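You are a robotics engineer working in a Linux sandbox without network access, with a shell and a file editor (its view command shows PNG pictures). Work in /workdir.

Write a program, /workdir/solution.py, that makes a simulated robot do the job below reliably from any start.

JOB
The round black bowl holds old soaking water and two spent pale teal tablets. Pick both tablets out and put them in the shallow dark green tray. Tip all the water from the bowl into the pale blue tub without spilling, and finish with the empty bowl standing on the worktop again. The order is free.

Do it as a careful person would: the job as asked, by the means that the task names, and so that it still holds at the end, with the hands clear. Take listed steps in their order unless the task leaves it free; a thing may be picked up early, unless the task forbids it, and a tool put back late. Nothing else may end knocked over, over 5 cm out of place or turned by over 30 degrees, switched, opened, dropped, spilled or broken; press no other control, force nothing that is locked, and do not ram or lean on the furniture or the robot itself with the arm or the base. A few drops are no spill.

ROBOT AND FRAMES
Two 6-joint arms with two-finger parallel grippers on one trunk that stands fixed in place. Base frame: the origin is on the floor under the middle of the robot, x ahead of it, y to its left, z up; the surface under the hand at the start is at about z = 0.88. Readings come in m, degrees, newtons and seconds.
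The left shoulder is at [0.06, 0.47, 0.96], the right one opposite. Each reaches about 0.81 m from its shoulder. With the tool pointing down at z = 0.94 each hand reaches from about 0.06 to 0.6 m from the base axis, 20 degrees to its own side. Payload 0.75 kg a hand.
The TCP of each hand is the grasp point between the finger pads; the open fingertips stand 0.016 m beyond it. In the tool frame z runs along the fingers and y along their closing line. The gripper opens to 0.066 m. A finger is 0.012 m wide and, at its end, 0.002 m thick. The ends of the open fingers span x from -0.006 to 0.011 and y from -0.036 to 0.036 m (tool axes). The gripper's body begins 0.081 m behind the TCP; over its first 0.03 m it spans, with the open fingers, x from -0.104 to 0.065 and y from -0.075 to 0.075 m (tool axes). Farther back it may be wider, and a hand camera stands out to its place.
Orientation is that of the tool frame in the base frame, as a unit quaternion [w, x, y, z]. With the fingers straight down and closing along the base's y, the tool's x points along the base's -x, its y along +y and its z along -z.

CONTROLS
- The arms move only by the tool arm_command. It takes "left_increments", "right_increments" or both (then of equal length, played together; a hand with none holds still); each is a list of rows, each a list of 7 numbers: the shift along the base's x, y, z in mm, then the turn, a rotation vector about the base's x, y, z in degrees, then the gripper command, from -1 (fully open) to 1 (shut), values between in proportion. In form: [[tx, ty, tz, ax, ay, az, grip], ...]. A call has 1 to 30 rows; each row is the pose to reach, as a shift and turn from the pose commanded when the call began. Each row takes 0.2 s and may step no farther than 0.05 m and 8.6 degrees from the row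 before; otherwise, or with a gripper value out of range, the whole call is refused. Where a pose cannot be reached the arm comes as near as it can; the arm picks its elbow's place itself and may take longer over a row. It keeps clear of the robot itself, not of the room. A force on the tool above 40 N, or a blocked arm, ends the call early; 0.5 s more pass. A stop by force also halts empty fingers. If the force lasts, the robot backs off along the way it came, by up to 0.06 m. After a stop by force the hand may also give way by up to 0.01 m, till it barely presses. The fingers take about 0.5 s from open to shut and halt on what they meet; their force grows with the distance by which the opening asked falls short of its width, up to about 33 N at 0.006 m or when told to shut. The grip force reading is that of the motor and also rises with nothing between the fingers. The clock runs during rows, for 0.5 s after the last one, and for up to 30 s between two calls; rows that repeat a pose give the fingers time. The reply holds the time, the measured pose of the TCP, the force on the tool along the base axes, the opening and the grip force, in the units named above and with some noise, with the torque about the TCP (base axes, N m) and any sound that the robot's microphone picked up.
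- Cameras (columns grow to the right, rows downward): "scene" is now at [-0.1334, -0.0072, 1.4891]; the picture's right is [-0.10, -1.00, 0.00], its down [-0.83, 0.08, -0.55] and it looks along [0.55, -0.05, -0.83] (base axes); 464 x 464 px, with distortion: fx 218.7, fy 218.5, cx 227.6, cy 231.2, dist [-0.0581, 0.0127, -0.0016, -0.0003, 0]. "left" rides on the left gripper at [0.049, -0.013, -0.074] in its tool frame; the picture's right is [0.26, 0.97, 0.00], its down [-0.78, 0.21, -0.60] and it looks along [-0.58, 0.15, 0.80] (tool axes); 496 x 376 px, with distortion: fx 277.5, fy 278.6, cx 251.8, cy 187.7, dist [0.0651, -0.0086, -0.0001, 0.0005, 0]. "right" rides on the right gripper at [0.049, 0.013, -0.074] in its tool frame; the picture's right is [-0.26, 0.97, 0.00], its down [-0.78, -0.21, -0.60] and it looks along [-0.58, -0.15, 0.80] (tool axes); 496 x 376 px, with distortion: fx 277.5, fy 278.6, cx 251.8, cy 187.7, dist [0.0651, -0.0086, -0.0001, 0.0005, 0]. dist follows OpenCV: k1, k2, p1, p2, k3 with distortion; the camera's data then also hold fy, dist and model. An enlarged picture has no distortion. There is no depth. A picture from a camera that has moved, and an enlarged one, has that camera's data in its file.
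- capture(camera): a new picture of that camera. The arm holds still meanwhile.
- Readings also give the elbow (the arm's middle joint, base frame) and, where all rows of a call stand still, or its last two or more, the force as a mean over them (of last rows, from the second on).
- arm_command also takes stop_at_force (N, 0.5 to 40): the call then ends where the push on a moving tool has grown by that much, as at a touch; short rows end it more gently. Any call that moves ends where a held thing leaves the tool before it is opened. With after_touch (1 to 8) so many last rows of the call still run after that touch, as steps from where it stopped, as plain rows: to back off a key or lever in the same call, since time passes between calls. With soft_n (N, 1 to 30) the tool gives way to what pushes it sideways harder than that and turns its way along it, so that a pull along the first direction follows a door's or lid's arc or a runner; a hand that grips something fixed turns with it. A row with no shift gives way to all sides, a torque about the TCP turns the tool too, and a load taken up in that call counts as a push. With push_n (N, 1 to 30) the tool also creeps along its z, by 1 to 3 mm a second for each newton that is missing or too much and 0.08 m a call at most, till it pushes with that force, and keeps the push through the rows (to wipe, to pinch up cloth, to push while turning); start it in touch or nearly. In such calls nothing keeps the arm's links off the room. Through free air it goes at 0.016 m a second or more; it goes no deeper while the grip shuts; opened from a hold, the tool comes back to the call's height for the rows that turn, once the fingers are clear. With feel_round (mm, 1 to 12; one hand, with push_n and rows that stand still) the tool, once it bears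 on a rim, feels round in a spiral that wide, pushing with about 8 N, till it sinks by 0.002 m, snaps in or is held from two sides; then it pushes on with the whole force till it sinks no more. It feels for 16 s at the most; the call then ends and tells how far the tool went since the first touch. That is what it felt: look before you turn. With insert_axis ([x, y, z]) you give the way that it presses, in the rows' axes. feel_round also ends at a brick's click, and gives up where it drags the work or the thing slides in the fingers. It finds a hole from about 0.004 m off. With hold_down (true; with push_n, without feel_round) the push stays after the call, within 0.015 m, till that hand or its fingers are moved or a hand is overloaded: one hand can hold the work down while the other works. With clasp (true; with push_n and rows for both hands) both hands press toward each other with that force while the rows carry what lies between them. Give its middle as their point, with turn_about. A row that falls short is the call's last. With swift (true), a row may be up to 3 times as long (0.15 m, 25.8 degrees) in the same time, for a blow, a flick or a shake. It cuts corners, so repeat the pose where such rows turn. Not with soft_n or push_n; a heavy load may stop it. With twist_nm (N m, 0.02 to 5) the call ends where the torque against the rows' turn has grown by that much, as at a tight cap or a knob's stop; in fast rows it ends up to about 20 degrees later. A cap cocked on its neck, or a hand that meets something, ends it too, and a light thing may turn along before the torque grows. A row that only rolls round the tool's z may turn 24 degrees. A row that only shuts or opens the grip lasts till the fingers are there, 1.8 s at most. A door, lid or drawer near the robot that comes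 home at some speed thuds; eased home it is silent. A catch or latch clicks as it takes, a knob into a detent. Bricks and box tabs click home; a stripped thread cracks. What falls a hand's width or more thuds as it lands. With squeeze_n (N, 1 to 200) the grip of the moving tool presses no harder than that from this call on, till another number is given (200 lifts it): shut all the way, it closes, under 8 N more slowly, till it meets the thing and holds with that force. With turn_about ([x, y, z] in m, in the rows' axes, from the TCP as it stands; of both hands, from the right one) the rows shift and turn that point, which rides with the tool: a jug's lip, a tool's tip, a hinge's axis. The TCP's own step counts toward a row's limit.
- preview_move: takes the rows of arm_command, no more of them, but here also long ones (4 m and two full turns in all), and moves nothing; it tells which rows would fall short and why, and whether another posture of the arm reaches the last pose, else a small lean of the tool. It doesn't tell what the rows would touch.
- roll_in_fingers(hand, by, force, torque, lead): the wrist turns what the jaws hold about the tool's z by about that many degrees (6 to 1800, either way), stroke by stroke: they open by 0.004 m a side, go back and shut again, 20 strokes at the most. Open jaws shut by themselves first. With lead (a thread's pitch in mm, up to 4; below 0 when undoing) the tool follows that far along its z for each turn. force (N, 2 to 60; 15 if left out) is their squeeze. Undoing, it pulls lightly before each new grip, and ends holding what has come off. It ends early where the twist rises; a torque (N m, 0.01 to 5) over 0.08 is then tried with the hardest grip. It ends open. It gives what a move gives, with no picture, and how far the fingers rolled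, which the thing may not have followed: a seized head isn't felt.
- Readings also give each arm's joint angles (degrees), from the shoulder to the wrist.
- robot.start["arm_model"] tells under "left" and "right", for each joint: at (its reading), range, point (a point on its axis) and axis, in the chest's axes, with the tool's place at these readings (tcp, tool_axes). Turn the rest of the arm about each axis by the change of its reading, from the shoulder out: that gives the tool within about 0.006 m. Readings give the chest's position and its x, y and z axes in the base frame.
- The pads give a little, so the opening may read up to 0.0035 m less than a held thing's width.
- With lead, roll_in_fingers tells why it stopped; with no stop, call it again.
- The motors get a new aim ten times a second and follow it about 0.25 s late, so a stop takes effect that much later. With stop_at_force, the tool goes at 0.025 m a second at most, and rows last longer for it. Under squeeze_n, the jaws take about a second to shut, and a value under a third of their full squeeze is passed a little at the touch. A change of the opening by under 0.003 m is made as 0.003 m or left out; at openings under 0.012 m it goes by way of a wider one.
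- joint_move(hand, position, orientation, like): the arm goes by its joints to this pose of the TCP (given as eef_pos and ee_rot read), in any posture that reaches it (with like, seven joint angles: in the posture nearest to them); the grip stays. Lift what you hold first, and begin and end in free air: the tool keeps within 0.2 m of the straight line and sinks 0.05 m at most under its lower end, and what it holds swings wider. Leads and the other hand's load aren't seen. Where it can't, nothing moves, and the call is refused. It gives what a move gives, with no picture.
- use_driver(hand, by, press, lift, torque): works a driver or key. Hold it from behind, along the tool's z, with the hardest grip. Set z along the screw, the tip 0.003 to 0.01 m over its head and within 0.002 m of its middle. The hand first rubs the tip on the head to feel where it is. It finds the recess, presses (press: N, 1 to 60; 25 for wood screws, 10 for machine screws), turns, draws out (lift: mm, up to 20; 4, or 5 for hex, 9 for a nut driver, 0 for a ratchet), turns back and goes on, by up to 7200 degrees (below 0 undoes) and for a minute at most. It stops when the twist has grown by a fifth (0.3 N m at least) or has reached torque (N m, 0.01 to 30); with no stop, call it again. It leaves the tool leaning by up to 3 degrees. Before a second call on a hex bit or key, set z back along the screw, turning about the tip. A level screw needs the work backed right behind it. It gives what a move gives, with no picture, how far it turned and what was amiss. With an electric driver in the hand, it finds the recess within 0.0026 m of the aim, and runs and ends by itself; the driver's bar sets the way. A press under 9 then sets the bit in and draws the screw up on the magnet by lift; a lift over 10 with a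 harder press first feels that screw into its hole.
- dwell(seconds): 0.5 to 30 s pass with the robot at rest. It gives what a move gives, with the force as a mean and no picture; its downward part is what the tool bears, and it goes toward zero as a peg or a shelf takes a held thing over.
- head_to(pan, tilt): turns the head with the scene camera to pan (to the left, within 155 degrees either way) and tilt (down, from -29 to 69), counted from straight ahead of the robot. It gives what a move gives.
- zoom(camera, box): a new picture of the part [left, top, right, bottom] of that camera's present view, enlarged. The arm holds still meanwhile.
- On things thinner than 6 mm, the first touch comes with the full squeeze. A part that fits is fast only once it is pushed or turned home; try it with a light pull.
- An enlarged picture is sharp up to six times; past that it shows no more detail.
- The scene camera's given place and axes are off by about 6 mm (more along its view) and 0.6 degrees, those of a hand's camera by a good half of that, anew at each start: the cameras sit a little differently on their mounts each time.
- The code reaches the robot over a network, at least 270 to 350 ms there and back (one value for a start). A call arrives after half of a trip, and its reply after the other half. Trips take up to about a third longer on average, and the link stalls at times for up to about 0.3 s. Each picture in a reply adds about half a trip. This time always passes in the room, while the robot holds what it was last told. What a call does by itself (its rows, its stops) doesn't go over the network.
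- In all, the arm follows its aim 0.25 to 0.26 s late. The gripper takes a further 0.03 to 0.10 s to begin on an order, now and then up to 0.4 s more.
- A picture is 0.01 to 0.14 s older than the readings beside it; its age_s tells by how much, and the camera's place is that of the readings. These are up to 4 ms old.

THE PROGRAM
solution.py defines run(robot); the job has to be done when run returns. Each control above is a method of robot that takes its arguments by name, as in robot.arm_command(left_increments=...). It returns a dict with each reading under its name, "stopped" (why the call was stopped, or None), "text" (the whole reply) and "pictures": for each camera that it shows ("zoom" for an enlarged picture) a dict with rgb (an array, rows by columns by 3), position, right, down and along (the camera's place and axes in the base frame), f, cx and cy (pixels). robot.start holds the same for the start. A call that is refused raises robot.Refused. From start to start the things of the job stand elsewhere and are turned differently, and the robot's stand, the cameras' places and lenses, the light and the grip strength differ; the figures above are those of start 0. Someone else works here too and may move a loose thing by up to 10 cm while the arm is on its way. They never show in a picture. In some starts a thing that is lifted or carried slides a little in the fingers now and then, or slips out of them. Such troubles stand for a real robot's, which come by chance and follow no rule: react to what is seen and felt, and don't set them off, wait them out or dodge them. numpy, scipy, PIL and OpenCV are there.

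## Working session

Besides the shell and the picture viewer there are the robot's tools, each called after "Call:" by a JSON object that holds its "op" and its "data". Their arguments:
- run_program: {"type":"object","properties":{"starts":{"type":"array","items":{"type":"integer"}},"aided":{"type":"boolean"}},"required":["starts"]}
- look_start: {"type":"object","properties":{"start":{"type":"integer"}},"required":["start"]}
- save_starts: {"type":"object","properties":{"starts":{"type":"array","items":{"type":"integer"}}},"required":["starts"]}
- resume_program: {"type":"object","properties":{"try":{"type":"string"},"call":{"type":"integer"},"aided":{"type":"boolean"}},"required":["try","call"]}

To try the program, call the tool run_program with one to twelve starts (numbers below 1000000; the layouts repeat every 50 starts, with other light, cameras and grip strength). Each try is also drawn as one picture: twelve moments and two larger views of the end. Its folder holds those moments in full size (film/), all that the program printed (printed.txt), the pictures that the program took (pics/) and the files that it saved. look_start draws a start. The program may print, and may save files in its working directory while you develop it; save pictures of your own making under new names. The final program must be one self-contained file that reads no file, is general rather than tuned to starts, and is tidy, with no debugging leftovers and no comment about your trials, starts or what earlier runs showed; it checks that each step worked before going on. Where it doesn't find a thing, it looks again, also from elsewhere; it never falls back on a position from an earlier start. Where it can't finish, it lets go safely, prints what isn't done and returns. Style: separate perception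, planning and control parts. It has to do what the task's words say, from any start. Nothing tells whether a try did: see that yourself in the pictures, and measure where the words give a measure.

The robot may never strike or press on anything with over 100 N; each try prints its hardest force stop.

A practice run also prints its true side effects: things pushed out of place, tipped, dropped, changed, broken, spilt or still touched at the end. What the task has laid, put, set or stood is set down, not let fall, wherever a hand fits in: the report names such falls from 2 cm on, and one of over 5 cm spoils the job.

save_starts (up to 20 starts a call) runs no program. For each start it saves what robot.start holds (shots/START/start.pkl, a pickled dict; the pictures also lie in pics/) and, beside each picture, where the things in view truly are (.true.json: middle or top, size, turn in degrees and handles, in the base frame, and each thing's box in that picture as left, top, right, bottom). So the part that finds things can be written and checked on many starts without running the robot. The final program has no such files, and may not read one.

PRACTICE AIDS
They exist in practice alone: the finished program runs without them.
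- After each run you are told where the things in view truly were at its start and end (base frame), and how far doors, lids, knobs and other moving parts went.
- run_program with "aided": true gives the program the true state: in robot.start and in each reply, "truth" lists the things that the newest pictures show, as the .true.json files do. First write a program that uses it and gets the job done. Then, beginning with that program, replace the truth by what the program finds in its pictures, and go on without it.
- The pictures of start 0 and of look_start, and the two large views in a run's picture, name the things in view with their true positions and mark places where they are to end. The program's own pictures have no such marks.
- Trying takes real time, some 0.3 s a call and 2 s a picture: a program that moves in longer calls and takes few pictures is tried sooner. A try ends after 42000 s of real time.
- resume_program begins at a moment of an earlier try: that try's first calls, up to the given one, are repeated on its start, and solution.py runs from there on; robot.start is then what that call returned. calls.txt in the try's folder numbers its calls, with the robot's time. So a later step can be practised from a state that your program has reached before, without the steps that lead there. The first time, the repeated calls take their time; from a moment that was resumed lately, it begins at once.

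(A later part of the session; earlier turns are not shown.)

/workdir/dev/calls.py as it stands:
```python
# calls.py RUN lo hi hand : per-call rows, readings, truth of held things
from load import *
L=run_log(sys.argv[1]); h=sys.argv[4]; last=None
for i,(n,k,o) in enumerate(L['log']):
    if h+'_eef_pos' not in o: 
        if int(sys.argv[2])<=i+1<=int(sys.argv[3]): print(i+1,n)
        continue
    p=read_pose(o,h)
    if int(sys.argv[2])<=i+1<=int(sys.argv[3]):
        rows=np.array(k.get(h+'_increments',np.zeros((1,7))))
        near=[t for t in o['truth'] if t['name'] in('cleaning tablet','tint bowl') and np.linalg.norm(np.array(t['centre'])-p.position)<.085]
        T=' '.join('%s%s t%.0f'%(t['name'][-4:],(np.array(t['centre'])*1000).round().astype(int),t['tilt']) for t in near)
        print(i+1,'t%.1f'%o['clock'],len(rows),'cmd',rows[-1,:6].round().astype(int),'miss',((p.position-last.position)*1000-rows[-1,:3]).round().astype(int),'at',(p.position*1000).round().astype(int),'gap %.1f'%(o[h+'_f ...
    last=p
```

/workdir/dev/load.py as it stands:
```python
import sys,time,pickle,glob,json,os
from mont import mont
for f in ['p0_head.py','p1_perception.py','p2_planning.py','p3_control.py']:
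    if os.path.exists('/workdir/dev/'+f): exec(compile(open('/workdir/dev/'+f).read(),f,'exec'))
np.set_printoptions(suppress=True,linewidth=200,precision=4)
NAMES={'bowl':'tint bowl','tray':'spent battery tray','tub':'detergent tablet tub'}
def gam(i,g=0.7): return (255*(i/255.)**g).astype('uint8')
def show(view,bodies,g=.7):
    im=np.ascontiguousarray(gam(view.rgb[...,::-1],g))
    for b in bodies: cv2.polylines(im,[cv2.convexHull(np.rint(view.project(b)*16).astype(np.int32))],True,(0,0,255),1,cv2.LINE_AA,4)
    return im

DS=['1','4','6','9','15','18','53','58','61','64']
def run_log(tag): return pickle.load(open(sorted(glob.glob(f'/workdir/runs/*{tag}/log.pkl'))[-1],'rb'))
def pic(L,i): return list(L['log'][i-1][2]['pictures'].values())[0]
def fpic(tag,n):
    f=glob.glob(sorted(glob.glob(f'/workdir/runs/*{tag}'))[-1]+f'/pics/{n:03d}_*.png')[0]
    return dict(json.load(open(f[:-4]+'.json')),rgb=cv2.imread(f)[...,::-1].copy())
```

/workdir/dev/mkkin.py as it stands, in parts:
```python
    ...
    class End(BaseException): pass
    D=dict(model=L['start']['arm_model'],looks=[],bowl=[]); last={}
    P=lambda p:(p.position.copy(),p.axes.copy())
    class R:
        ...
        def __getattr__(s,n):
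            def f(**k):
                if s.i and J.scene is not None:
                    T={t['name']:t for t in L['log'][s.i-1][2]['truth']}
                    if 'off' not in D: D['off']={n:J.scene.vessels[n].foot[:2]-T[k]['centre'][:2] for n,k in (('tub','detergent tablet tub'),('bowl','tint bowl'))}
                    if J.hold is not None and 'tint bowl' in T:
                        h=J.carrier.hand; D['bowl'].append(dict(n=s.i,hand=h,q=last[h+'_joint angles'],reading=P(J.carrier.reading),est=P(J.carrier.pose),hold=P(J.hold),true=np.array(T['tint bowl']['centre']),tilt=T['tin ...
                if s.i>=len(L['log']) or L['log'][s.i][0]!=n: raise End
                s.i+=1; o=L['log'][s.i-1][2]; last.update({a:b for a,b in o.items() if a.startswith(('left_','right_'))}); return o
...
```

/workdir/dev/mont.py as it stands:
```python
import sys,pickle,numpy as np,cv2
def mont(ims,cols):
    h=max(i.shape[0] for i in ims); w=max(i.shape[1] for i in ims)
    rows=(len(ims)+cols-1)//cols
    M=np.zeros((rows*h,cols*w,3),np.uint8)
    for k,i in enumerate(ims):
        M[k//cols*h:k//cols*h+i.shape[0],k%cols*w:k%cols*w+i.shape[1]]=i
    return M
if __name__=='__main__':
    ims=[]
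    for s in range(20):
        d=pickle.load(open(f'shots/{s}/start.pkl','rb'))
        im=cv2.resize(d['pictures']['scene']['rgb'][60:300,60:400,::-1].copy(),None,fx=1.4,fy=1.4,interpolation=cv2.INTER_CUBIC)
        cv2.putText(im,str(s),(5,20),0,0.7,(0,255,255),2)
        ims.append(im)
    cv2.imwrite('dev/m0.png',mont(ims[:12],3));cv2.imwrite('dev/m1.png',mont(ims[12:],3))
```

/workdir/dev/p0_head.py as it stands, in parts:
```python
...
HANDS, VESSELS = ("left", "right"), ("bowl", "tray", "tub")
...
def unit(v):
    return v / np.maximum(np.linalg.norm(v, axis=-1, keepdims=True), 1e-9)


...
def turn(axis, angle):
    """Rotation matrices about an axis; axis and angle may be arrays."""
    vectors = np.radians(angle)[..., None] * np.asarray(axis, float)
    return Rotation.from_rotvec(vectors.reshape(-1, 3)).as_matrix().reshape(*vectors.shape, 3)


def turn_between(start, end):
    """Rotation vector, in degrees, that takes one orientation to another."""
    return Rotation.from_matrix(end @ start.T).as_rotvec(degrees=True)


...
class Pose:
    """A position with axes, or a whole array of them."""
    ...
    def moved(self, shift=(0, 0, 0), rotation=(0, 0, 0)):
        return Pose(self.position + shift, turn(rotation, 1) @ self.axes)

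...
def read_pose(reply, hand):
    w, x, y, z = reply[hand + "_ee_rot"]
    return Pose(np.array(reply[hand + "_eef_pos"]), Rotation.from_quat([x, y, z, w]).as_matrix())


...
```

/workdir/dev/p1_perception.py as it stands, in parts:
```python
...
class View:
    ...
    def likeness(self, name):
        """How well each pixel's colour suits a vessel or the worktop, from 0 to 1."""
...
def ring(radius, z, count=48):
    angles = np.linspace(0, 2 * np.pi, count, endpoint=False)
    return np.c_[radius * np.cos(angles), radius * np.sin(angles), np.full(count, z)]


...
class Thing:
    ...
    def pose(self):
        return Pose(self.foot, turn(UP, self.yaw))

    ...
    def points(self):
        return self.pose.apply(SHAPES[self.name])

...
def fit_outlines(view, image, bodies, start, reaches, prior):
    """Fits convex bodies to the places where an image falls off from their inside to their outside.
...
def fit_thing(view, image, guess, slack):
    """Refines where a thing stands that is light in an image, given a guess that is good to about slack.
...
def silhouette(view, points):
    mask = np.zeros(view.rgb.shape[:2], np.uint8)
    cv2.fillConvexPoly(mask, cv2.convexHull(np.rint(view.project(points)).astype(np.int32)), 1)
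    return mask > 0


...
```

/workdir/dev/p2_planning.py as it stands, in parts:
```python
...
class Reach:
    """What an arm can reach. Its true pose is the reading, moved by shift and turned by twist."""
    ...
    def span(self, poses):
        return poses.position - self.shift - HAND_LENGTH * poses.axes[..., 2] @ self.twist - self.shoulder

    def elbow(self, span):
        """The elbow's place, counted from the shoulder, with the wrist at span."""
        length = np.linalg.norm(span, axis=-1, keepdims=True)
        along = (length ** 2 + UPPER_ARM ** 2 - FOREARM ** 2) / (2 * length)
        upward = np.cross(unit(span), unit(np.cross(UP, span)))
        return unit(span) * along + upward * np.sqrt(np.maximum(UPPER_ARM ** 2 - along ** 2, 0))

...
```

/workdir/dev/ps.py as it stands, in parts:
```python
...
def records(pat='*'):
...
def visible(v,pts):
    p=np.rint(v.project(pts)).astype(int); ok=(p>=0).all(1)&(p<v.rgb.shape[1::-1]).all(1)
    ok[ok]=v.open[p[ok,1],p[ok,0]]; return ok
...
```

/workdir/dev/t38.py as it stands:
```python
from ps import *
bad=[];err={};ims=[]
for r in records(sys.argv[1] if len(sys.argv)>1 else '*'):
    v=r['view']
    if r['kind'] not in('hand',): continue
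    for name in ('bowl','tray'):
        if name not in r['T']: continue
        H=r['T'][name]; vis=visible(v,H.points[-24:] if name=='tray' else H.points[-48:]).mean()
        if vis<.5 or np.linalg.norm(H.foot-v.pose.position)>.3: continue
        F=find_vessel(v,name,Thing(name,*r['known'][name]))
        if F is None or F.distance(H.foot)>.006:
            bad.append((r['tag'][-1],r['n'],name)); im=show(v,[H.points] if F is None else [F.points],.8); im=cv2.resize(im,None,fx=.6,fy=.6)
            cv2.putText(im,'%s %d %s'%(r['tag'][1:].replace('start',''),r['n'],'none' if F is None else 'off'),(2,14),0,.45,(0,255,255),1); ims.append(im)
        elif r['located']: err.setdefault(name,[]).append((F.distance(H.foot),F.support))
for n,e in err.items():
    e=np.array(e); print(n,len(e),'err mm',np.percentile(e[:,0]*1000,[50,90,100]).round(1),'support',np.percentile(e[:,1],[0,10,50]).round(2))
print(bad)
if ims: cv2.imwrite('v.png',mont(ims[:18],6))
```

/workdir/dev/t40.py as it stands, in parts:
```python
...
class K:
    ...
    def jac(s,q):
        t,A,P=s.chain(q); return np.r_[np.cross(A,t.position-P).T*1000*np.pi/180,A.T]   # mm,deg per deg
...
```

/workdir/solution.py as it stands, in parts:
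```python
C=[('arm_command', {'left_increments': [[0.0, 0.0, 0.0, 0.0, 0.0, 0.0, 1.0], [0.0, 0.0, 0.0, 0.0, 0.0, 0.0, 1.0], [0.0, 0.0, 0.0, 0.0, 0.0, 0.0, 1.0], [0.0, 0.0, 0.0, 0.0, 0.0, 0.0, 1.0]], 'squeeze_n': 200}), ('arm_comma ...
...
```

```bash
cd /workdir/dev; cat ps.py; python t38.py '014*'; cat > t42.py <<'E'
from ps import *
ims=[]
for r in records('014*'):
    if (r['tag'][-1],r['n']) not in (('2',124),('2',146),('7',107),('7',119)): continue
    v=r['view']; k=Thing('bowl',*r['known']['bowl']); H=r['T']['bowl']
    f=fit_thing(v,v.darkness,k,.008); lk=v.likeness('bowl'); m=silhouette(v,f.points)&v.open
    print(r['tag'],r['n'],r['located'],f,lk[m].mean(),'light',np.median(v.light[m]),'true',H.foot)
    im=show(v,[k.points,f.points],.8); ims+=[im,cv2.cvtColor((lk*255).astype('uint8'),cv2.COLOR_GRAY2BGR)]
cv2.imwrite('v2.png',mont(ims,4))
E
python t42.py
```

```text
from load import *
def records(pat='*'):
    for f in sorted(glob.glob(f'sets/{pat}.pkl')):
        R=pickle.load(open(f,'rb')); r0=R[0]
        T={t['name']:t for t in r0['truth']}
        off=np.mean([r0['known'][n][0][:2]-T[NAMES[n]]['centre'][:2] for n in VESSELS if NAMES[n] in T],0)
        for r in R:
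            v=View(r['pic']).seen_from(Pose(*r['pose'])).balance(r['bare']); v.open=np.unpackbits(r['open'])[:v.open.size].reshape(v.open.shape)>0
            r['view']=v; r['off']=off; r['T']={}
            for n,k in NAMES.items():
                t=[t for t in r['truth'] if t['name']==k]
                if t and t[0]['centre'][2]<.916: r['T'][n]=Thing(n,np.r_[t[0]['centre'][:2]+off,WORKTOP],t[0]['yaw'])
            r['tabs']=[Thing('tablet',np.r_[t['centre'][:2]+off,t['foot_top_z'][0]]) for t in r['truth'] if t['name']=='cleaning tablet' and t['centre'][2]<.895]
            yield r
def visible(v,pts):
    p=np.rint(v.project(pts)).astype(int); ok=(p>=0).all(1)&(p<v.rgb.shape[1::-1]).all(1)
    ok[ok]=v.open[p[ok,1],p[ok,0]]; return ok
def tab_visible(v,t,holder):
    pts=t.points[24:]; ok=visible(v,pts)
    d=v.pose.position-pts; rim=pts+d*((WORKTOP+holder.height-pts[:,2:])/d[:,2:])
    return (ok&(holder.outside_by(rim)<-.002)).mean()
bowl 40 err mm [1.6 2.7 3.8] support [0.51 0.65 0.86]
tray 22 err mm [1.4 2.7 3.5] support [0.62 0.8  0.95]
[('1', 83, 'tray'), ('1', 94, 'tray'), ('6', 120, 'bowl'), ('3', 20, 'bowl')]
014_start2 124 True Thing(name='bowl', foot=array([0.3275, 0.1498, 0.88  ]), yaw=np.float64(2.6047647066565074e-06), support=np.float64(0.3358208955223881)) 0.6579665 light -0.69329137 true [0.3299 0.151  0.88  ]
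014_start2 146 True Thing(name='bowl', foot=array([0.3272, 0.1499, 0.88  ]), yaw=np.float64(5.259310094549519e-06), support=np.float64(0.3433001107419712)) 0.71158385 light -0.7804528 true [0.3299 0.151  0.88  ]
014_start7 107 True Thing(name='bowl', foot=array([0.298 , 0.1053, 0.88  ]), yaw=np.float64(-1.8214059268049916e-05), support=np.float64(0.4)) 0.97208 light -1.3014195 true [0.2959 0.1055 0.88  ]
014_start7 119 True Thing(name='bowl', foot=array([0.2963, 0.1019, 0.88  ]), yaw=np.float64(-4.47923232527206e-05), support=np.float64(0.5052790346907994)) 0.9410464 light -1.1305135 true [0.2959 0.1055 0.88  ]
```

View /workdir/dev/v2.png

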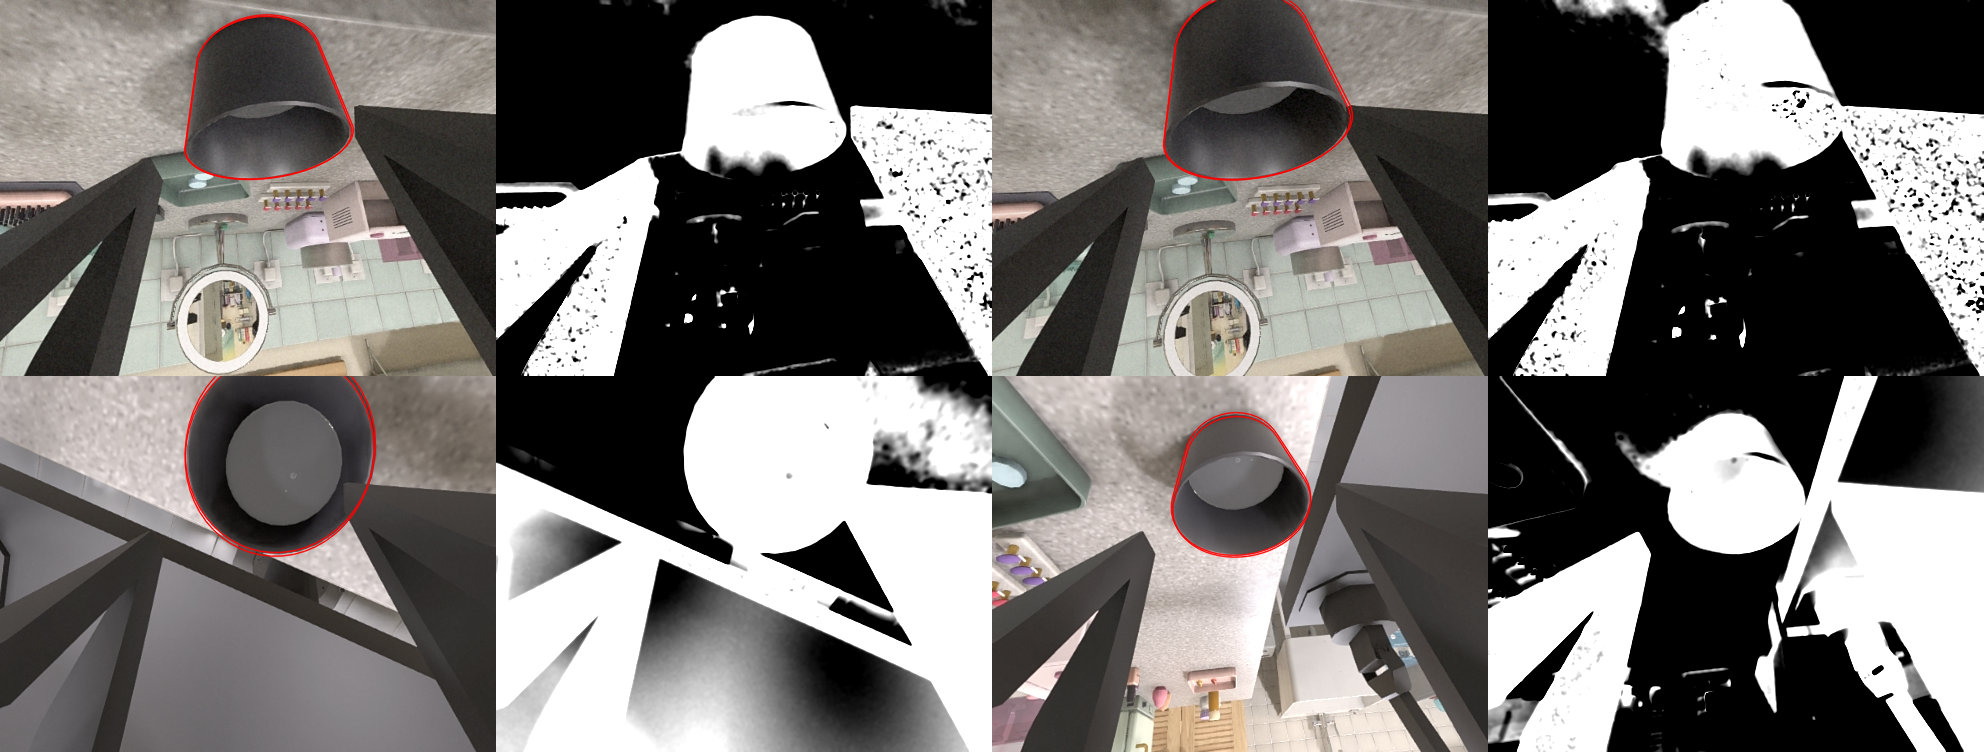

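```bash
cd /workdir/dev; cat > t43.py <<'E'
from ps import *
import collections
res=collections.defaultdict(list)
for r in records('*'):
    v=r['view']
    if 'bowl' not in r['T'] or r['carrying']=='bowl' or not r['located']: continue
    H=r['T']['bowl']
    if visible(v,H.points[-48:]).mean()<.6 or (r['kind']=='hand' and np.linalg.norm(H.foot-v.pose.position)>.3): continue
    def body(p): return [np.r_[ring(p[2],0),ring(p[3],p[4])]+[p[0],p[1],WORKTOP]]
    st=np.array([*H.foot[:2],BOWL_FOOT_RADIUS,BOWL_RADIUS,BOWL_HEIGHT])
    p,s=fit_outlines(v,v.darkness,body,st,(12,6,3),np.array([.01,.01,.003,.003,.003]))
    res[r['tag'],r['kind'][:4]].append(np.r_[(p-st)*1000,s])
    sz=[t['size'] for t in r['truth'] if t['name']=='tint bowl'][0]
    res[r['tag'],'size']=[sz]
for k,v in res.items(): print(k,len(v),np.median(v,0).round(3 if k[1]=='size' else 1),np.std(v,0).round(1) if k[1]=='hand' else '')
E
python t43.py
```

```text
('012_start0', 'hand') 9 [ 0.2 -1.3  0.  -0.5 -0.2  0.9] [0.8 0.4 0.1 0.3 0.3 0.1]
('012_start0', 'size') 1 [0.104 0.099 0.06 ] 
('012_start0', 'scen') 10 [-1.2 -1.3 -0.3 -0.3 -0.   1. ] 
('012_start1', 'scen') 8 [-1.4 -0.8 -0.1 -0.4  0.1  0.9] 
('012_start1', 'size') 1 [0.104 0.099 0.06 ] 
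('012_start1', 'hand') 5 [ 0.2 -0.9 -0.1 -0.5 -0.3  0.9] [0.8 0.2 6.4 0.3 0.2 0. ]
('012_start2', 'scen') 14 [-1.4 -1.5 -0.  -0.2 -0.4  1. ] 
('012_start2', 'size') 1 [0.104 0.099 0.06 ] 
('012_start2', 'hand') 9 [-0.1 -1.3  0.  -0.4 -0.1  0.9] [0.7 0.1 0.6 0.3 0.4 0.1]
('012_start3', 'scen') 13 [-1.1 -2.3 -0.3 -0.4  0.3  1. ] 
('012_start3', 'size') 1 [0.104 0.099 0.06 ] 
('012_start3', 'hand') 6 [-0.  -2.2  0.  -0.5 -0.2  0.9] [0.1 0.4 3.  0.1 0.3 0. ]
('012_start4', 'hand') 14 [ 2.2 -1.2 -6.9 -0.1 -0.4  0.8] [0.7 0.2 3.8 0.1 0.2 0.1]
('012_start4', 'size') 1 [0.104 0.099 0.06 ] 
('012_start4', 'scen') 13 [-0.1 -2.  -0.4 -0.5 -0.1  1. ] 
('012_start6', 'hand') 6 [-0.5 -0.7  0.  -0.4 -0.1  0.9] [1.  0.2 1.3 0.3 0.6 0. ]
('012_start6', 'size') 1 [0.104 0.099 0.06 ] 
('012_start6', 'scen') 9 [-0.5 -0.6 -0.3 -0.5  0.2  1. ] 
('014_start1', 'scen') 8 [-1.3 -0.5 -0.3 -0.6  0.3  0.9] 
('014_start1', 'size') 1 [0.104 0.099 0.06 ] 
('014_start1', 'hand') 7 [-0.1 -0.6  0.  -0.3 -0.1  0.9] [0.4 0.3 0.5 0.2 0.2 0.1]
('014_start16', 'hand') 5 [-0.2 -1.5  0.  -0.2 -0.1  0.9] [0.3 0.2 0.  0.1 0.  0. ]
('014_start16', 'size') 1 [0.104 0.099 0.06 ] 
('014_start16', 'scen') 10 [-1.1 -1.8 -0.  -0.2 -0.2  1. ] 
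('014_start2', 'scen') 14 [-1.4 -1.5 -0.  -0.5 -0.2  1. ] 
('014_start2', 'size') 1 [0.104 0.099 0.06 ] 
('014_start2', 'hand') 4 [-0.1 -0.9  0.  -0.4 -0.1  0.8] [0.4 0.2 0.  0.1 0.  0. ]
('014_start3', 'scen') 4 [-0.9 -1.9 -0.4 -0.3  0.1  0.9] 
('014_start3', 'size') 1 [0.104 0.099 0.06 ] 
('014_start3', 'hand') 5 [ 0.5 -2.   0.  -0.5 -0.2  0.9] [0.9 1.1 1.  1.1 1.6 0.1]
('014_start4', 'hand') 5 [ 1.  -1.1  0.  -0.4  0.   0.8] [0.8 0.5 0.2 0.3 0.4 0. ]
('014_start4', 'size') 1 [0.104 0.099 0.06 ] 
('014_start4', 'scen') 12 [-0.2 -1.8 -0.3 -0.3 -0.1  1. ] 
('014_start7', 'hand') 6 [ 0.6 -2.3  0.  -0.3 -0.1  0.9] [0.3 0.4 1.9 0.2 0.4 0.1]
('014_start7', 'size') 1 [0.104 0.099 0.06 ] 
('014_start7', 'scen') 11 [-0.2 -1.3 -0.3 -0.2 -0.1  1. ] 
```

```bash
cd /workdir/dev
cat > t44.py <<'E'
from t40 import *
import matplotlib; matplotlib.use('Agg'); import matplotlib.pyplot as plt
fig,ax=plt.subplots(6,4,figsize=(19,13))
for c,(tag,h) in enumerate([('014_start1','left'),('014_start1','right'),('014_start4','right'),('014_start16','left')]):
    L=run_log(tag); k=K(L['start']['arm_model'][h]); cmd=read_pose(L['start'],h); q=np.array(L['start'][h+'_joint angles'])[k.i]; out=[]
    for i,(n,a,o) in enumerate(L['log']):
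        if h+'_increments' not in a: continue
        r=np.array(a[h+'_increments'][-1]); cmd=cmd.moved(r[:3]/1000,r[3:6]); p=read_pose(o,h)
        if o['stopped']: cmd=p
        qq=o[h+'_joint angles']; e=np.r_[(cmd.position-p.position)*1000,turn_between(p.axes,cmd.axes)]
        lag=np.linalg.solve(k.jac(qq),e); q2=np.array(qq)[k.i]; out.append(np.r_[i,lag,q2-q]); q=q2
    out=np.array(out)
    for j in range(6):
        d=out[:,7+j]; ax[j,c].scatter(out[:,0],out[:,1+j],c=np.where(d>.15,'r',np.where(d<-.15,'b','gray')),s=14); ax[j,c].set_ylim(-4,4); ax[j,c].grid(); ax[j,c].set_title(f'{tag} {h} j{j}',fontsize=8)
plt.tight_layout(); plt.savefig('v.png',dpi=80)
E
python t44.py; python calls.py 014_start4 88 104 left | cut -c1-260
```

```text
88 t135.9 2 cmd [ 0  0 -8  0  0  0] miss [1 0 6] at [623  89 920] gap 21.8 F [ 7 -6  5] blet[653  55 887] t0 blet[631  78 909] t28  
89 t137.2 2 cmd [-1  0 -8  0  0  0] miss [0 0 3] at [622  89 915] gap 21.8 F [ 6 -5  6] blet[653  55 887] t0 blet[630  79 903] t28  
90 t138.4 2 cmd [ 0  0 -6  0  0  0] miss [ 0  1 -1] at [622  90 908] gap 21.8 F [0 0 4] blet[653  55 887] t0 blet[630  80 896] t28  
91 t140.2 2 cmd [ 0 -1 -3  0  0  0] miss [ 0  1 -4] at [622  90 900] gap 0.0 F [-10   9  -2] blet[653  55 887] t0 blet[641  77 887] t0 stopped in row 2 (left hand): the held thing left  
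92 t142.0 4 cmd [0 0 0 0 0 0] miss [0 0 0] at [622  90 900] gap 26.0 F [ 4 -3  0] blet[653  55 887] t0 blet[641  77 887] t0  
93 t144.7 9 cmd [ 0  0 87  0  0  0] miss [ 2 -1 -6] at [624  90 981] gap 26.0 F [-16  14  -9]   
94 t146.0 2 cmd [-2  1  6  0  0  0] miss [ 1 -1 -7] at [623  89 981] gap 26.0 F [ 0  0 -5]   
95 t147.3 2 cmd [-1  1  7  0 -1  0] miss [ 1 -1 -4] at [623  90 983] gap 26.0 F [-5  4 -2]  stopped in row 2 (left hand): the force on the too 
96 t151.6 17 cmd [-323  379  174    2   42    7] miss [ 6 -4  7] at [ 306  464 1164] gap 66.0 F [  0  -1 -11]   
97 t152.9 1 cmd [0 0 0 0 0 0] miss [0 0 1] at [ 306  464 1165] gap 66.0 F [ 0 -1 -8]   
98 capture
99 zoom
100 zoom
101 zoom
102 zoom
103 zoom
104 zoomTraceback (most recent call last):
  File "/workdir/dev/t44.py", line 2, in <module>
    import matplotlib; matplotlib.use('Agg'); import matplotlib.pyplot as plt
    ^^^^^^^^^^^^^^^^^
ModuleNotFoundError: No module named 'matplotlib'
```

View /workdir/dev/v.png

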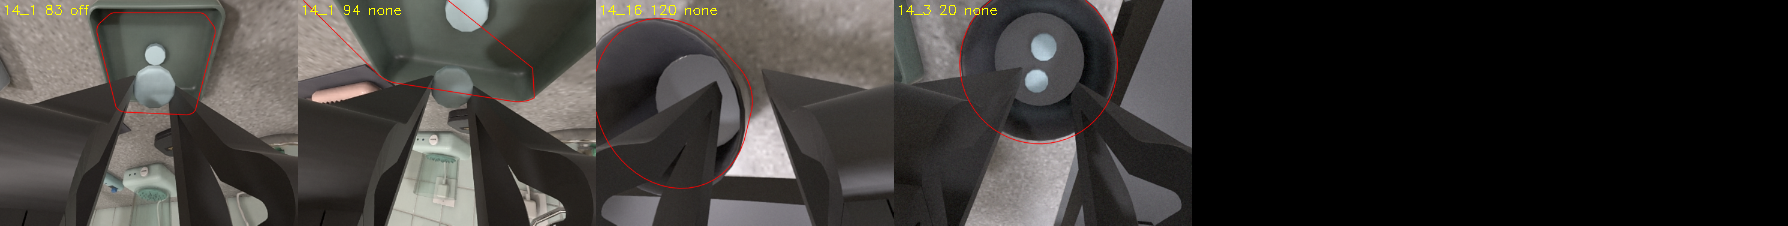

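```bash
cd /workdir/dev; cat > t44.py <<'E'
from t40 import *
W,H=460,170; img=np.full((6*H,4*W,3),255,np.uint8)
for c,(tag,h) in enumerate([('014_start1','left'),('014_start1','right'),('014_start4','right'),('014_start16','left')]):
    L=run_log(tag); k=K(L['start']['arm_model'][h]); cmd=read_pose(L['start'],h); q=np.array(L['start'][h+'_joint angles'])[k.i]; out=[]
    for i,(n,a,o) in enumerate(L['log']):
        if h+'_increments' not in a: continue
        r=np.array(a[h+'_increments'][-1]); cmd=cmd.moved(r[:3]/1000,r[3:6]); p=read_pose(o,h)
        if o['stopped']: cmd=p
        qq=o[h+'_joint angles']; e=np.r_[(cmd.position-p.position)*1000,turn_between(p.axes,cmd.axes)]
        lag=np.linalg.solve(k.jac(qq),e); q2=np.array(qq)[k.i]; out.append(np.r_[i,lag,q2-q]); q=q2
    out=np.array(out)
    for j in range(6):
        for g in range(-3,4): cv2.line(img,(c*W,int(j*H+H/2-g*24)),(c*W+W-10,int(j*H+H/2-g*24)),(120,)*3 if g==0 else (225,)*3)
        cv2.putText(img,f'{tag} {h} j{j}',(c*W,j*H+12),0,.4,(0,0,0))
        for m,o in enumerate(out):
            d=o[7+j]; cv2.circle(img,(int(c*W+5+m*(W-20)/len(out)),int(j*H+H/2-np.clip(o[1+j],-3.4,3.4)*24)),2,(0,0,255) if d>.15 else (255,0,0) if d<-.15 else (130,)*3,-1)
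cv2.imwrite('v.png',img)
E
python t44.py
```

```text
(no output)
```

View /workdir/dev/v.png

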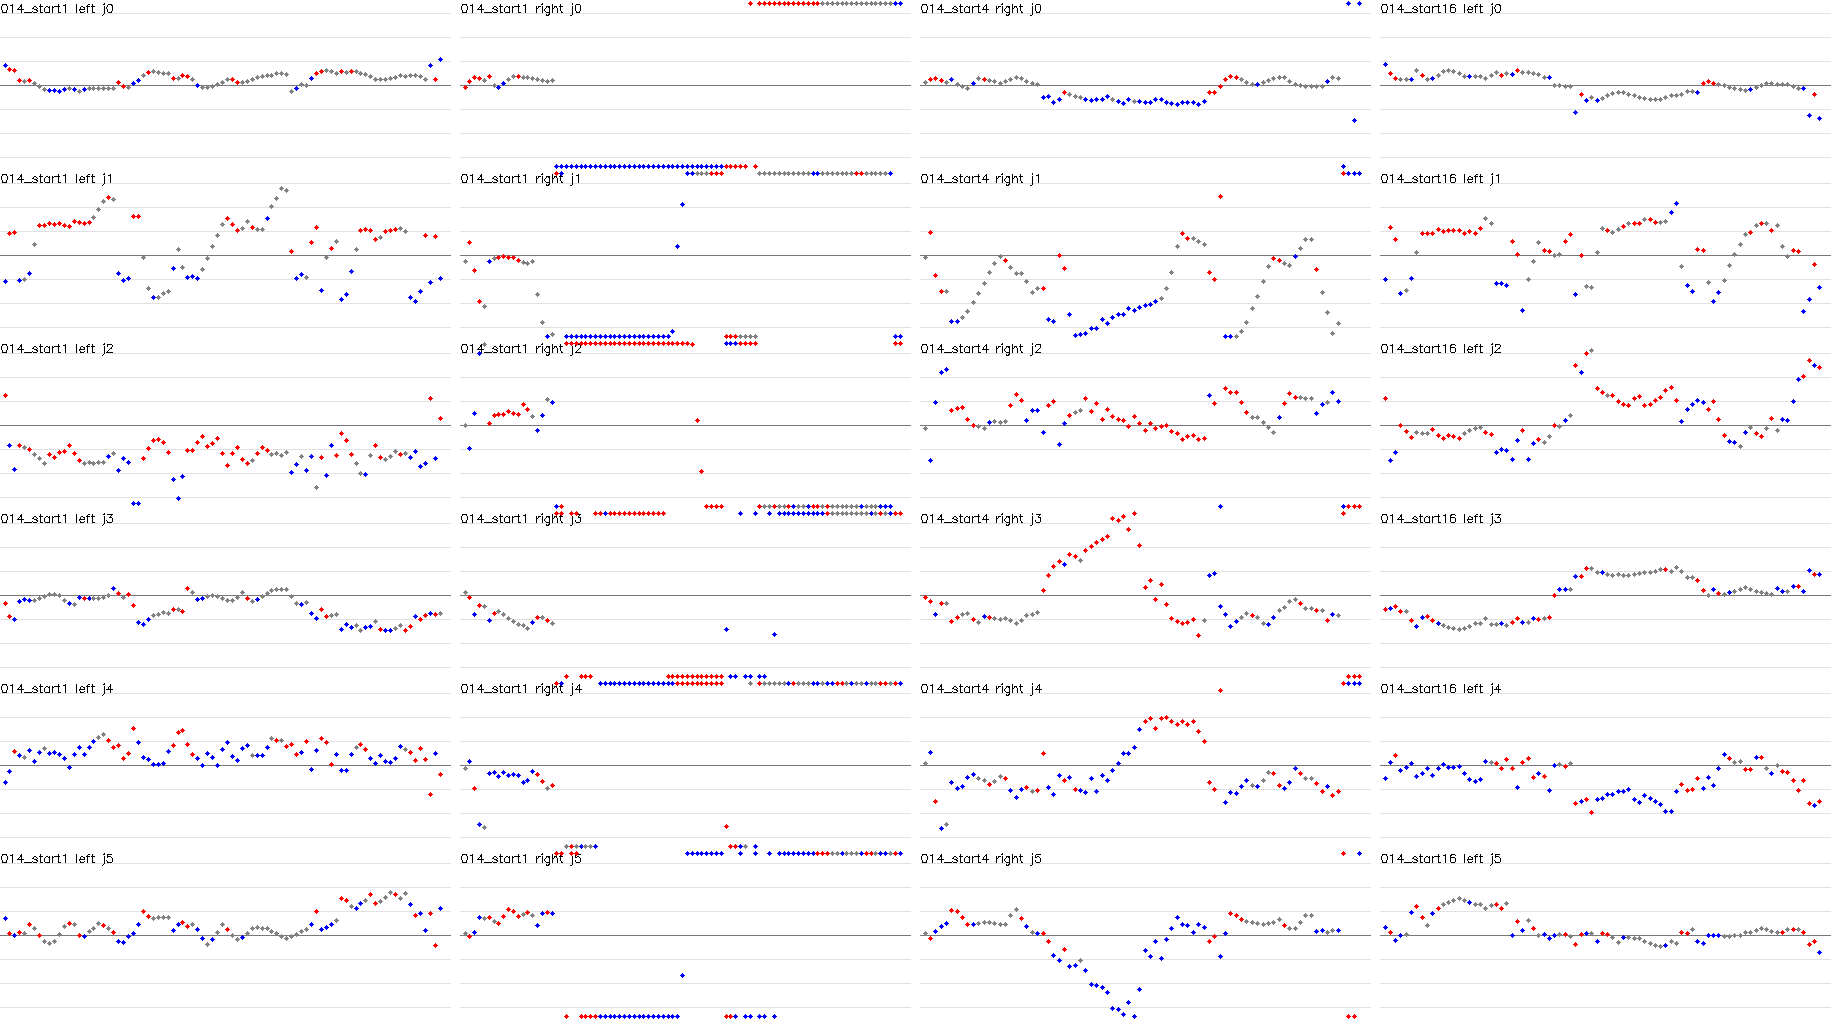

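```bash
cd /workdir/dev; cat > t45.py <<'E'
from t40 import *
def elev(R,p):
    e=R.elbow(R.span(p)); out=unit(R.span(p)*[1,1,0]); return np.degrees(np.arctan2(e[...,2],(e*out).sum(-1)))
allm=[]
for f in sorted(glob.glob('/workdir/runs/01[24]_*/log.pkl')):
    L=pickle.load(open(f,'rb'))
    for h in HANDS:
        R=Reach(h); k=K(L['start']['arm_model'][h]); p0=read_pose(L['start'],h); q0=L['start'][h+'_joint angles'][1]; C=[]
        for i,(n,a,o) in enumerate(L['log']):
            if h+'_increments' not in a: continue
            r=np.array(a[h+'_increments']); P=Pose(p0.position+r[:,:3]/1000,turn(r[:,3:6],1)@p0.axes); p=read_pose(o,h)
            qq=o[h+'_joint angles']; e=np.r_[(p.position-P.position[-1])*1000,turn_between(P.axes[-1],p.axes)]
            C.append(dict(n=i+1,el=elev(R,P)-elev(R,p0),miss=np.linalg.solve(k.jac(qq),e),e=e,dq=qq[1]-q0,lever=k.jac(qq)[2,1],stop=o['stopped'],F=o[h+'_force'][2],size=np.abs(r[-1,:3]).max())); p0=p; q0=qq[1]
        best=None
        for Lg in np.arange(.5,2.2,.1):
            s=0; res=[]
            for c in C:
                pos=0; s0=s
                for el in c['el']:
                    s+=el-pos; pos=el; s=np.clip(s,-Lg,Lg)
                res.append(c['e'][2]-(s-s0)*c['lever'])
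                if c['stop']: s=0
            res=np.array(res); big=np.array([c['size']>15 for c in C])
            sc=np.abs(res[big]).mean() if big.any() else 0
            if best is None or sc<best[0]: best=(sc,Lg,res,big)
        sc,Lg,res,big=best; raw=np.array([c['e'][2] for c in C])
        if big.sum()>4: print(f.split('/')[-2],h[0],'L %.1f'%Lg,big.sum(),'raw',np.percentile(np.abs(raw[big]),[50,90,100]).round(),'res',np.percentile(np.abs(res[big]),[50,90,100]).round(),'small raw/res',np.percentile(np.abs(raw[~big]),90).round(),np.percentile(np.abs(res[~big]),90).round(),'worst',[(C[i]['n'],round(res[i])) for i in np.argsort(-np.abs(res))[:3]])
E
python t45.py
```

```text
012_start0 l L 0.7 35 raw [ 5. 22. 48.] res [ 3. 14. 37.] small raw/res 4.0 3.0 worst [(145, -37), (57, -28), (151, 15)]
012_start0 r L 1.0 14 raw [ 5. 19. 21.] res [ 3.  7. 13.] small raw/res 6.0 3.0 worst [(204, 13), (152, -7), (171, -6)]
012_start1 l L 0.8 30 raw [ 4. 20. 38.] res [ 4. 12. 21.] small raw/res 3.0 3.0 worst [(110, -21), (39, -15), (115, 14)]
012_start1 r L 0.5 14 raw [ 4. 12. 23.] res [ 3. 11. 13.] small raw/res 5.0 5.0 worst [(153, -13), (135, -11), (170, -10)]
012_start2 l L 1.0 44 raw [ 4. 22. 28.] res [ 3. 10. 15.] small raw/res 4.0 3.0 worst [(95, -15), (161, -15), (11, -14)]
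012_start3 l L 0.9 32 raw [ 9. 18. 38.] res [ 2.  9. 23.] small raw/res 6.0 4.0 worst [(39, -23), (11, -11), (132, 10)]
012_start3 r L 1.0 13 raw [ 6. 21. 22.] res [ 4. 13. 14.] small raw/res 11.0 6.0 worst [(187, -17), (140, -15), (191, 14)]
012_start4 l L 1.0 41 raw [ 7. 21. 40.] res [ 5. 14. 17.] small raw/res 5.0 4.0 worst [(142, -17), (38, -17), (99, -15)]
012_start4 r L 0.5 5 raw [4. 4. 5.] res [4. 4. 5.] small raw/res 1.0 1.0 worst [(188, -5), (201, 4), (199, -4)]
012_start6 r L 1.0 44 raw [ 6. 23. 44.] res [ 4. 14. 21.] small raw/res 4.0 3.0 worst [(116, -21), (153, 16), (117, -14)]
014_start1 l L 0.9 30 raw [ 3. 25. 31.] res [ 3. 12. 16.] small raw/res 6.0 3.0 worst [(211, -16), (37, -16), (78, -12)]
014_start1 r L 0.5 39 raw [ 7. 14. 22.] res [ 7. 14. 22.] small raw/res 3.0 3.0 worst [(209, 22), (142, -21), (192, -21)]
014_start16 l L 0.7 28 raw [ 4. 20. 23.] res [ 3. 11. 17.] small raw/res 6.0 4.0 worst [(113, 17), (35, -13), (85, -12)]
014_start16 r L 0.7 35 raw [ 8. 16. 28.] res [ 7. 15. 28.] small raw/res 5.0 4.0 worst [(193, -28), (140, 26), (139, 15)]
014_start2 l L 1.0 28 raw [ 5. 26. 28.] res [ 2.  9. 15.] small raw/res 9.0 4.0 worst [(11, -15), (86, -12), (120, 10)]
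014_start2 r L 0.5 7 raw [5. 7. 8.] res [5. 7. 8.] small raw/res 1.0 1.0 worst [(125, 8), (123, -6), (134, -6)]
014_start3 l L 0.8 27 raw [ 3. 23. 39.] res [ 3. 12. 23.] small raw/res 7.0 3.0 worst [(106, -23), (50, 13), (36, -12)]
014_start3 r L 0.6 13 raw [ 3. 10. 15.] res [3. 8. 8.] small raw/res 4.0 4.0 worst [(133, 11), (120, -11), (134, -8)]
014_start4 l L 0.7 32 raw [ 5. 17. 24.] res [ 4. 13. 18.] small raw/res 6.0 4.0 worst [(142, 18), (51, -17), (57, 14)]
014_start4 r L 0.8 19 raw [ 8. 19. 23.] res [ 6. 13. 15.] small raw/res 5.0 3.0 worst [(224, -15), (233, 15), (231, -13)]
014_start7 l L 0.6 26 raw [ 2. 17. 23.] res [ 2.  7. 14.] small raw/res 6.0 4.0 worst [(77, -14), (34, -11), (39, -8)]
014_start7 r L 0.6 18 raw [ 2. 14. 24.] res [ 3. 10. 12.] small raw/res 6.0 4.0 worst [(167, -12), (125, 12), (118, -10)]
```

```bash
cd /workdir/dev; python calls.py 014_start1 122 146 right | cut -c1-200; python - <<'E'
from load import *
L=run_log('014_start1')
for i in range(126,136):
    n,k,o=L['log'][i]
    if n=='arm_command': print(i+1,o['right_joint angles'],o['text'][:0], [l for l in o['text'].split('\n') if 'row' in l or 'reach' in l])
E
```

```text
122 t200.5 2 cmd [ 1  2 -8  0  1  0] miss [-2  2  4] at [286  40 970] gap 26.0 F [1 6 6] bowl[311  75 910] t0  
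123 t201.8 2 cmd [ 2 -2 -8  0  0  0] miss [0 0 1] at [288  38 963] gap 26.0 F [0 5 7] bowl[311  75 910] t0  
124 t203.1 2 cmd [ 0  0 -8  0  0  0] miss [1 0 0] at [289  39 955] gap 26.0 F [0 5 6] bowl[311  75 910] t0  
125 t204.4 2 cmd [-1  0 -8  0  0  0] miss [ 1 -1  0] at [289  38 947] gap 26.0 F [0 4 7] bowl[311  75 910] t0  
126 t205.8 2 cmd [-1  1 -6  0  0  0] miss [ 1 -1 -1] at [289  38 940] gap 26.0 F [1 5 6] bowl[311  75 910] t0  
127 t207.2 2 cmd [-1  1 -4  0  0  0] miss [ 0  0 -2] at [288  38 935] gap 26.0 F [ 0 -3  4] bowl[311  75 910] t0  
128 t208.5 2 cmd [ 0  0 -3  0  0  0] miss [0 0 1] at [288  39 933] gap 26.0 F [2 5 7] bowl[311  75 910] t0  
129 t209.8 2 cmd [ 0  0 -3  0  0  0] miss [-1  0 -1] at [288  38 929] gap 26.0 F [1 1 6] bowl[311  75 910] t0  
130 t211.7 4 cmd [0 0 0 0 0 0] miss [0 0 0] at [288  39 928] gap 6.0 F [1 7 7] bowl[309  76 912] t3  
131 t213.9 6 cmd [ 0  0 60  0  0  0] miss [  0  -2 -16] at [288  37 972] gap 5.9 F [ -2 -14  -8] bowl[309  74 955] t2  
132 t215.4 3 cmd [ 0  2 16  2  0  0] miss [ 0  2 -8] at [288  40 980] gap 5.9 F [-1 -3 -7] bowl[309  78 964] t2  
133 t216.7 2 cmd [ 0 -2  8  1  0  0] miss [ 0  2 -3] at [288  40 986] gap 5.9 F [ 4 19 -2] bowl[309  78 970] t3  
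134 t219.5 9 cmd [0 0 6 0 0 0] miss [0 0 1] at [288  40 992] gap 5.9 F [ 4 20 -2] bowl[309  78 977] t3  
135 t223.6 30 cmd [  31 -126    0    3    0 -115] miss [-20  46  14] at [ 298  -39 1006] gap 5.9 F [ 6 20  3] bowl[346 -39 994] t6  
136 t224.9 29 cmd [  42 -114  -14    6    0 -123] miss [-40 110   5] at [300 -43 996] gap 5.9 F [10 27  1] bowl[347 -46 984] t6  
137 t226.4 26 cmd [  40 -110   -6    6    0 -120] miss [-40  94   3] at [300 -59 993] gap 5.9 F [14 36  4] bowl[347 -70 982] t7  
138 t227.7 24 cmd [  40  -94   -3    7    0 -110] miss [-38  89   2] at [302 -64 992] gap 5.9 F [14 33  2] bowl[348 -78 981] t7  
139 t229.0 23 cmd [  38  -89   -2    6    0 -106] miss [-37  84   1] at [304 -70 991] gap 5.9 F [14 30  2] bowl[349 -87 980] t7  
140 t230.2 22 cmd [  37  -84   -1    6    1 -101] miss [-36  77   0] at [305 -76 990] gap 5.7 F [16 32  3] bowl[348 -97 979] t7  
141 t231.8 30 cmd [ 32 -70   0   5   1 -87] miss [-31  63  -2] at [305 -83 989] gap 5.7 F [16 32  3] bowl[ 347 -108  978] t7  
142 t233.5 30 cmd [ 60 -50  13  14   1 -90] miss [-56  39 -13] at [309 -94 988] gap 5.7 F [ 6 11 -4] bowl[ 345 -127  978] t7  
143 t240.4 30 cmd [ 76 -25  29  26   0 -77] miss [ 2 -1  1] at [ 386 -120 1018] gap 5.7 F [20 16  4] bowl[ 367 -156  995] t14  
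144 t243.1 9 cmd [-5 -3 10 11 -7  2] miss [0 1 1] at [ 382 -122 1029] gap 5.7 F [15 12  1] bowl[ 367 -153  997] t27  
145 capture
146 t245.5 2 cmd [-1 -5 -8 -1  0  0] miss [-1  0  1] at [ 379 -127 1022] gap 5.7 F [17 13  2] bowl[ 365 -159  990] t26  
127 [76.9, 41.8, 0.0, 55.8, -32.6, 82.1, -71.7]  []
128 [76.9, 41.9, 0.0, 56.2, -32.7, 81.6, -71.7]  []
129 [76.9, 41.9, 0.0, 57.0, -32.7, 81.0, -71.5]  []
130 [76.9, 41.9, 0.0, 57.1, -32.9, 80.7, -71.4]  []
131 [77.0, 41.9, 0.0, 48.6, -32.6, 89.4, -76.7]  []
132 [77.0, 41.9, 0.0, 47.1, -32.5, 89.7, -77.5]  []
133 [77.0, 41.3, 0.0, 47.1, -32.3, 89.7, -77.1]  []
134 [77.0, 41.2, 0.0, 46.1, -32.3, 90.4, -77.5]  []
135 [70.2, 52.4, 0.0, 23.0, -29.2, 126.1, -35.7]  ['right hand out of reach, approached as far as the arm can: row 16 (row 16: joint 5 at its end (1 is at the shoulder); short by 0.004 m and 4.0 degrees)']
136 [69.5, 52.2, 0.0, 25.2, -27.5, 125.7, -31.9]  ['right hand out of reach, approached as far as the arm can: row 2 (row 2: joint 5 at its end (1 is at the shoulder); short by 0.004 m and 6.0 degrees)']
```

```bash
cd /workdir/dev; python - <<'E'
from load import *
for f in sorted(glob.glob('/workdir/runs/01[24]_*/log.pkl')):
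    L=pickle.load(open(f,'rb')); out=[]
    for i,(n,k,o) in enumerate(L['log']):
        if n=='arm_command':
            h=[x for x in HANDS if x+'_increments' in k][0]
            t=[l for l in o['text'].split('\n') if 'row' in l or 'reach' in l]
            if t or 'reach' in o['text']: out.append((i+1,h[0],len(k[h+'_increments']),np.round(o[h+'_joint angles']).astype(int).tolist(),t[0][-110:] if t else ''))
    print(f.split('/')[-2],len(out))
    for x in out[:4]: print('   ',x)
print(L['start']['arm_model']['left'])
print(L['log'][20][2].keys())
E
```

```text
012_start0 2
    (56, 'l', 4, [42, 43, 0, 57, -15, 55, 28], " as the arm can: row 1 (row 1: the arm can't take that pose from this posture; short by 0.0 m and 3.0 degrees)")
    (144, 'l', 4, [45, 42, 0, 57, -11, 64, 29], " as the arm can: row 1 (row 1: the arm can't take that pose from this posture; short by 0.0 m and 3.0 degrees)")
012_start1 0
012_start2 1
    (59, 'l', 30, [38, 49, 0, 16, 0, 111, 129], 'ach, approached as far as the arm can: row 25 (row 25: the arm is stretched; short by 0.004 m and 2.0 degrees)')
012_start3 0
012_start4 0
012_start6 2
    (122, 'r', 30, [54, 52, 0, 13, 20, 108, -54], 'ach, approached as far as the arm can: row 20 (row 20: the arm is stretched; short by 0.004 m and 3.0 degrees)')
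    (123, 'r', 24, [54, 53, 0, 12, 18, 111, -60], 'reach, approached as far as the arm can: row 2 (row 2: the arm is stretched; short by 0.001 m and 4.0 degrees)')
014_start1 24
    (135, 'r', 30, [70, 52, 0, 23, -29, 126, -36], 'r as the arm can: row 16 (row 16: joint 5 at its end (1 is at the shoulder); short by 0.004 m and 4.0 degrees)')
    (136, 'r', 29, [70, 52, 0, 25, -28, 126, -32], 'far as the arm can: row 2 (row 2: joint 5 at its end (1 is at the shoulder); short by 0.004 m and 6.0 degrees)')
    (137, 'r', 26, [68, 49, 0, 32, -24, 126, -22], 'far as the arm can: row 3 (row 3: joint 5 at its end (1 is at the shoulder); short by 0.004 m and 5.0 degrees)')
    (138, 'r', 24, [66, 49, 0, 32, -22, 126, -18], 'far as the arm can: row 2 (row 2: joint 5 at its end (1 is at the shoulder); short by 0.004 m and 6.0 degrees)')
014_start16 22
    (50, 'l', 6, [38, 42, 0, 50, 13, 74, -42], 'stopped in row 5 (left hand): the held thing left the tool; the commanded pose is now the measured one')
    (139, 'r', 30, [72, 57, 0, 12, -37, 125, -56], 'r as the arm can: row 20 (row 20: joint 5 at its end (1 is at the shoulder); short by 0.004 m and 4.0 degrees)')
    (140, 'r', 30, [71, 57, 0, 15, -34, 126, -47], 'far as the arm can: row 3 (row 3: joint 5 at its end (1 is at the shoulder); short by 0.004 m and 5.0 degrees)')
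    (141, 'r', 24, [67, 50, 0, 32, -24, 126, -25], 'far as the arm can: row 5 (row 5: joint 5 at its end (1 is at the shoulder); short by 0.003 m and 5.0 degrees)')
014_start2 0
014_start3 0
014_start4 5
    (91, 'l', 2, [39, 50, 0, 50, -24, 46, 44], 'stopped in row 2 (left hand): the held thing left the tool; the commanded pose is now the measured one')
    (95, 'l', 2, [39, 49, 0, 35, -20, 61, 36], 'ol passed its limit at 40 N (the readings are from after the stop); the commanded pose is now the measured one')
    (229, 'r', 30, [58, 54, 0, 17, -10, 126, 6], 'r as the arm can: row 19 (row 19: joint 5 at its end (1 is at the shoulder); short by 0.002 m and 5.0 degrees)')
    (230, 'r', 30, [58, 54, 0, 18, -8, 126, 12], 'far as the arm can: row 2 (row 2: joint 5 at its end (1 is at the shoulder); short by 0.003 m and 6.0 degrees)')
014_start7 0
{'at': [59.51, 11.33, 0.0, 55.4, 0.05, 114.01, 59.44], 'range': [[-175.0, 175.0], [-104.0, 70.0], [0.0, 0.0], [2.0, 178.0], [-175.0, 175.0], [-105.0, 126.0], [-175.0, 175.0]], 'point': [[0.06, 0.47, -0.048], [0.06, 0.47, 0.0], [0.06, 0.47, 0.0], [0.1195, 0.3689, 0.2825], [0.2128, 0.2106, 0.3615], [0.2594, 0.1314, 0.401], [0.2586, 0.1325, 0.2962]], 'axis': [[0.0, 0.0, -1.0], [0.8617, 0.5074, 0.0], [0.0, 0.0, 0.0], [0.8617, 0.5074, 0.0], [-0.4661, 0.7916, -0.3951], [0.8619, 0.5071, -0.0008], [0.0072, -0.0107, 0.9999]], 'slides': [False, False, False, False, False, False, False], 'tcp': [0.258, 0.1336, 0.2013], 'tool_axes': [[-1.0, 0.0007, 0.0064], [0.0007, 0.9999, 0.0107], [-0.0064, 0.0107, -0.9999]]}
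dict_keys(['stopped', 'text', 'clock', 'left_eef_pos', 'left_ee_rot', 'left_force', 'left_ft_torque', 'left_finger_gap', 'left_finger_force', 'left_joint angles', 'left_elbow', 'right_eef_pos', 'right_ee_rot', 'right_force', 'right_ft_torque', 'right_finger_gap', 'right_finger_force', 'right_joint angles', 'right_elbow', "left joints allow a turn about the tool's z of", 'chest position', 'chest axes', 'head pan, tilt', 'truth', 'pictures'])
```

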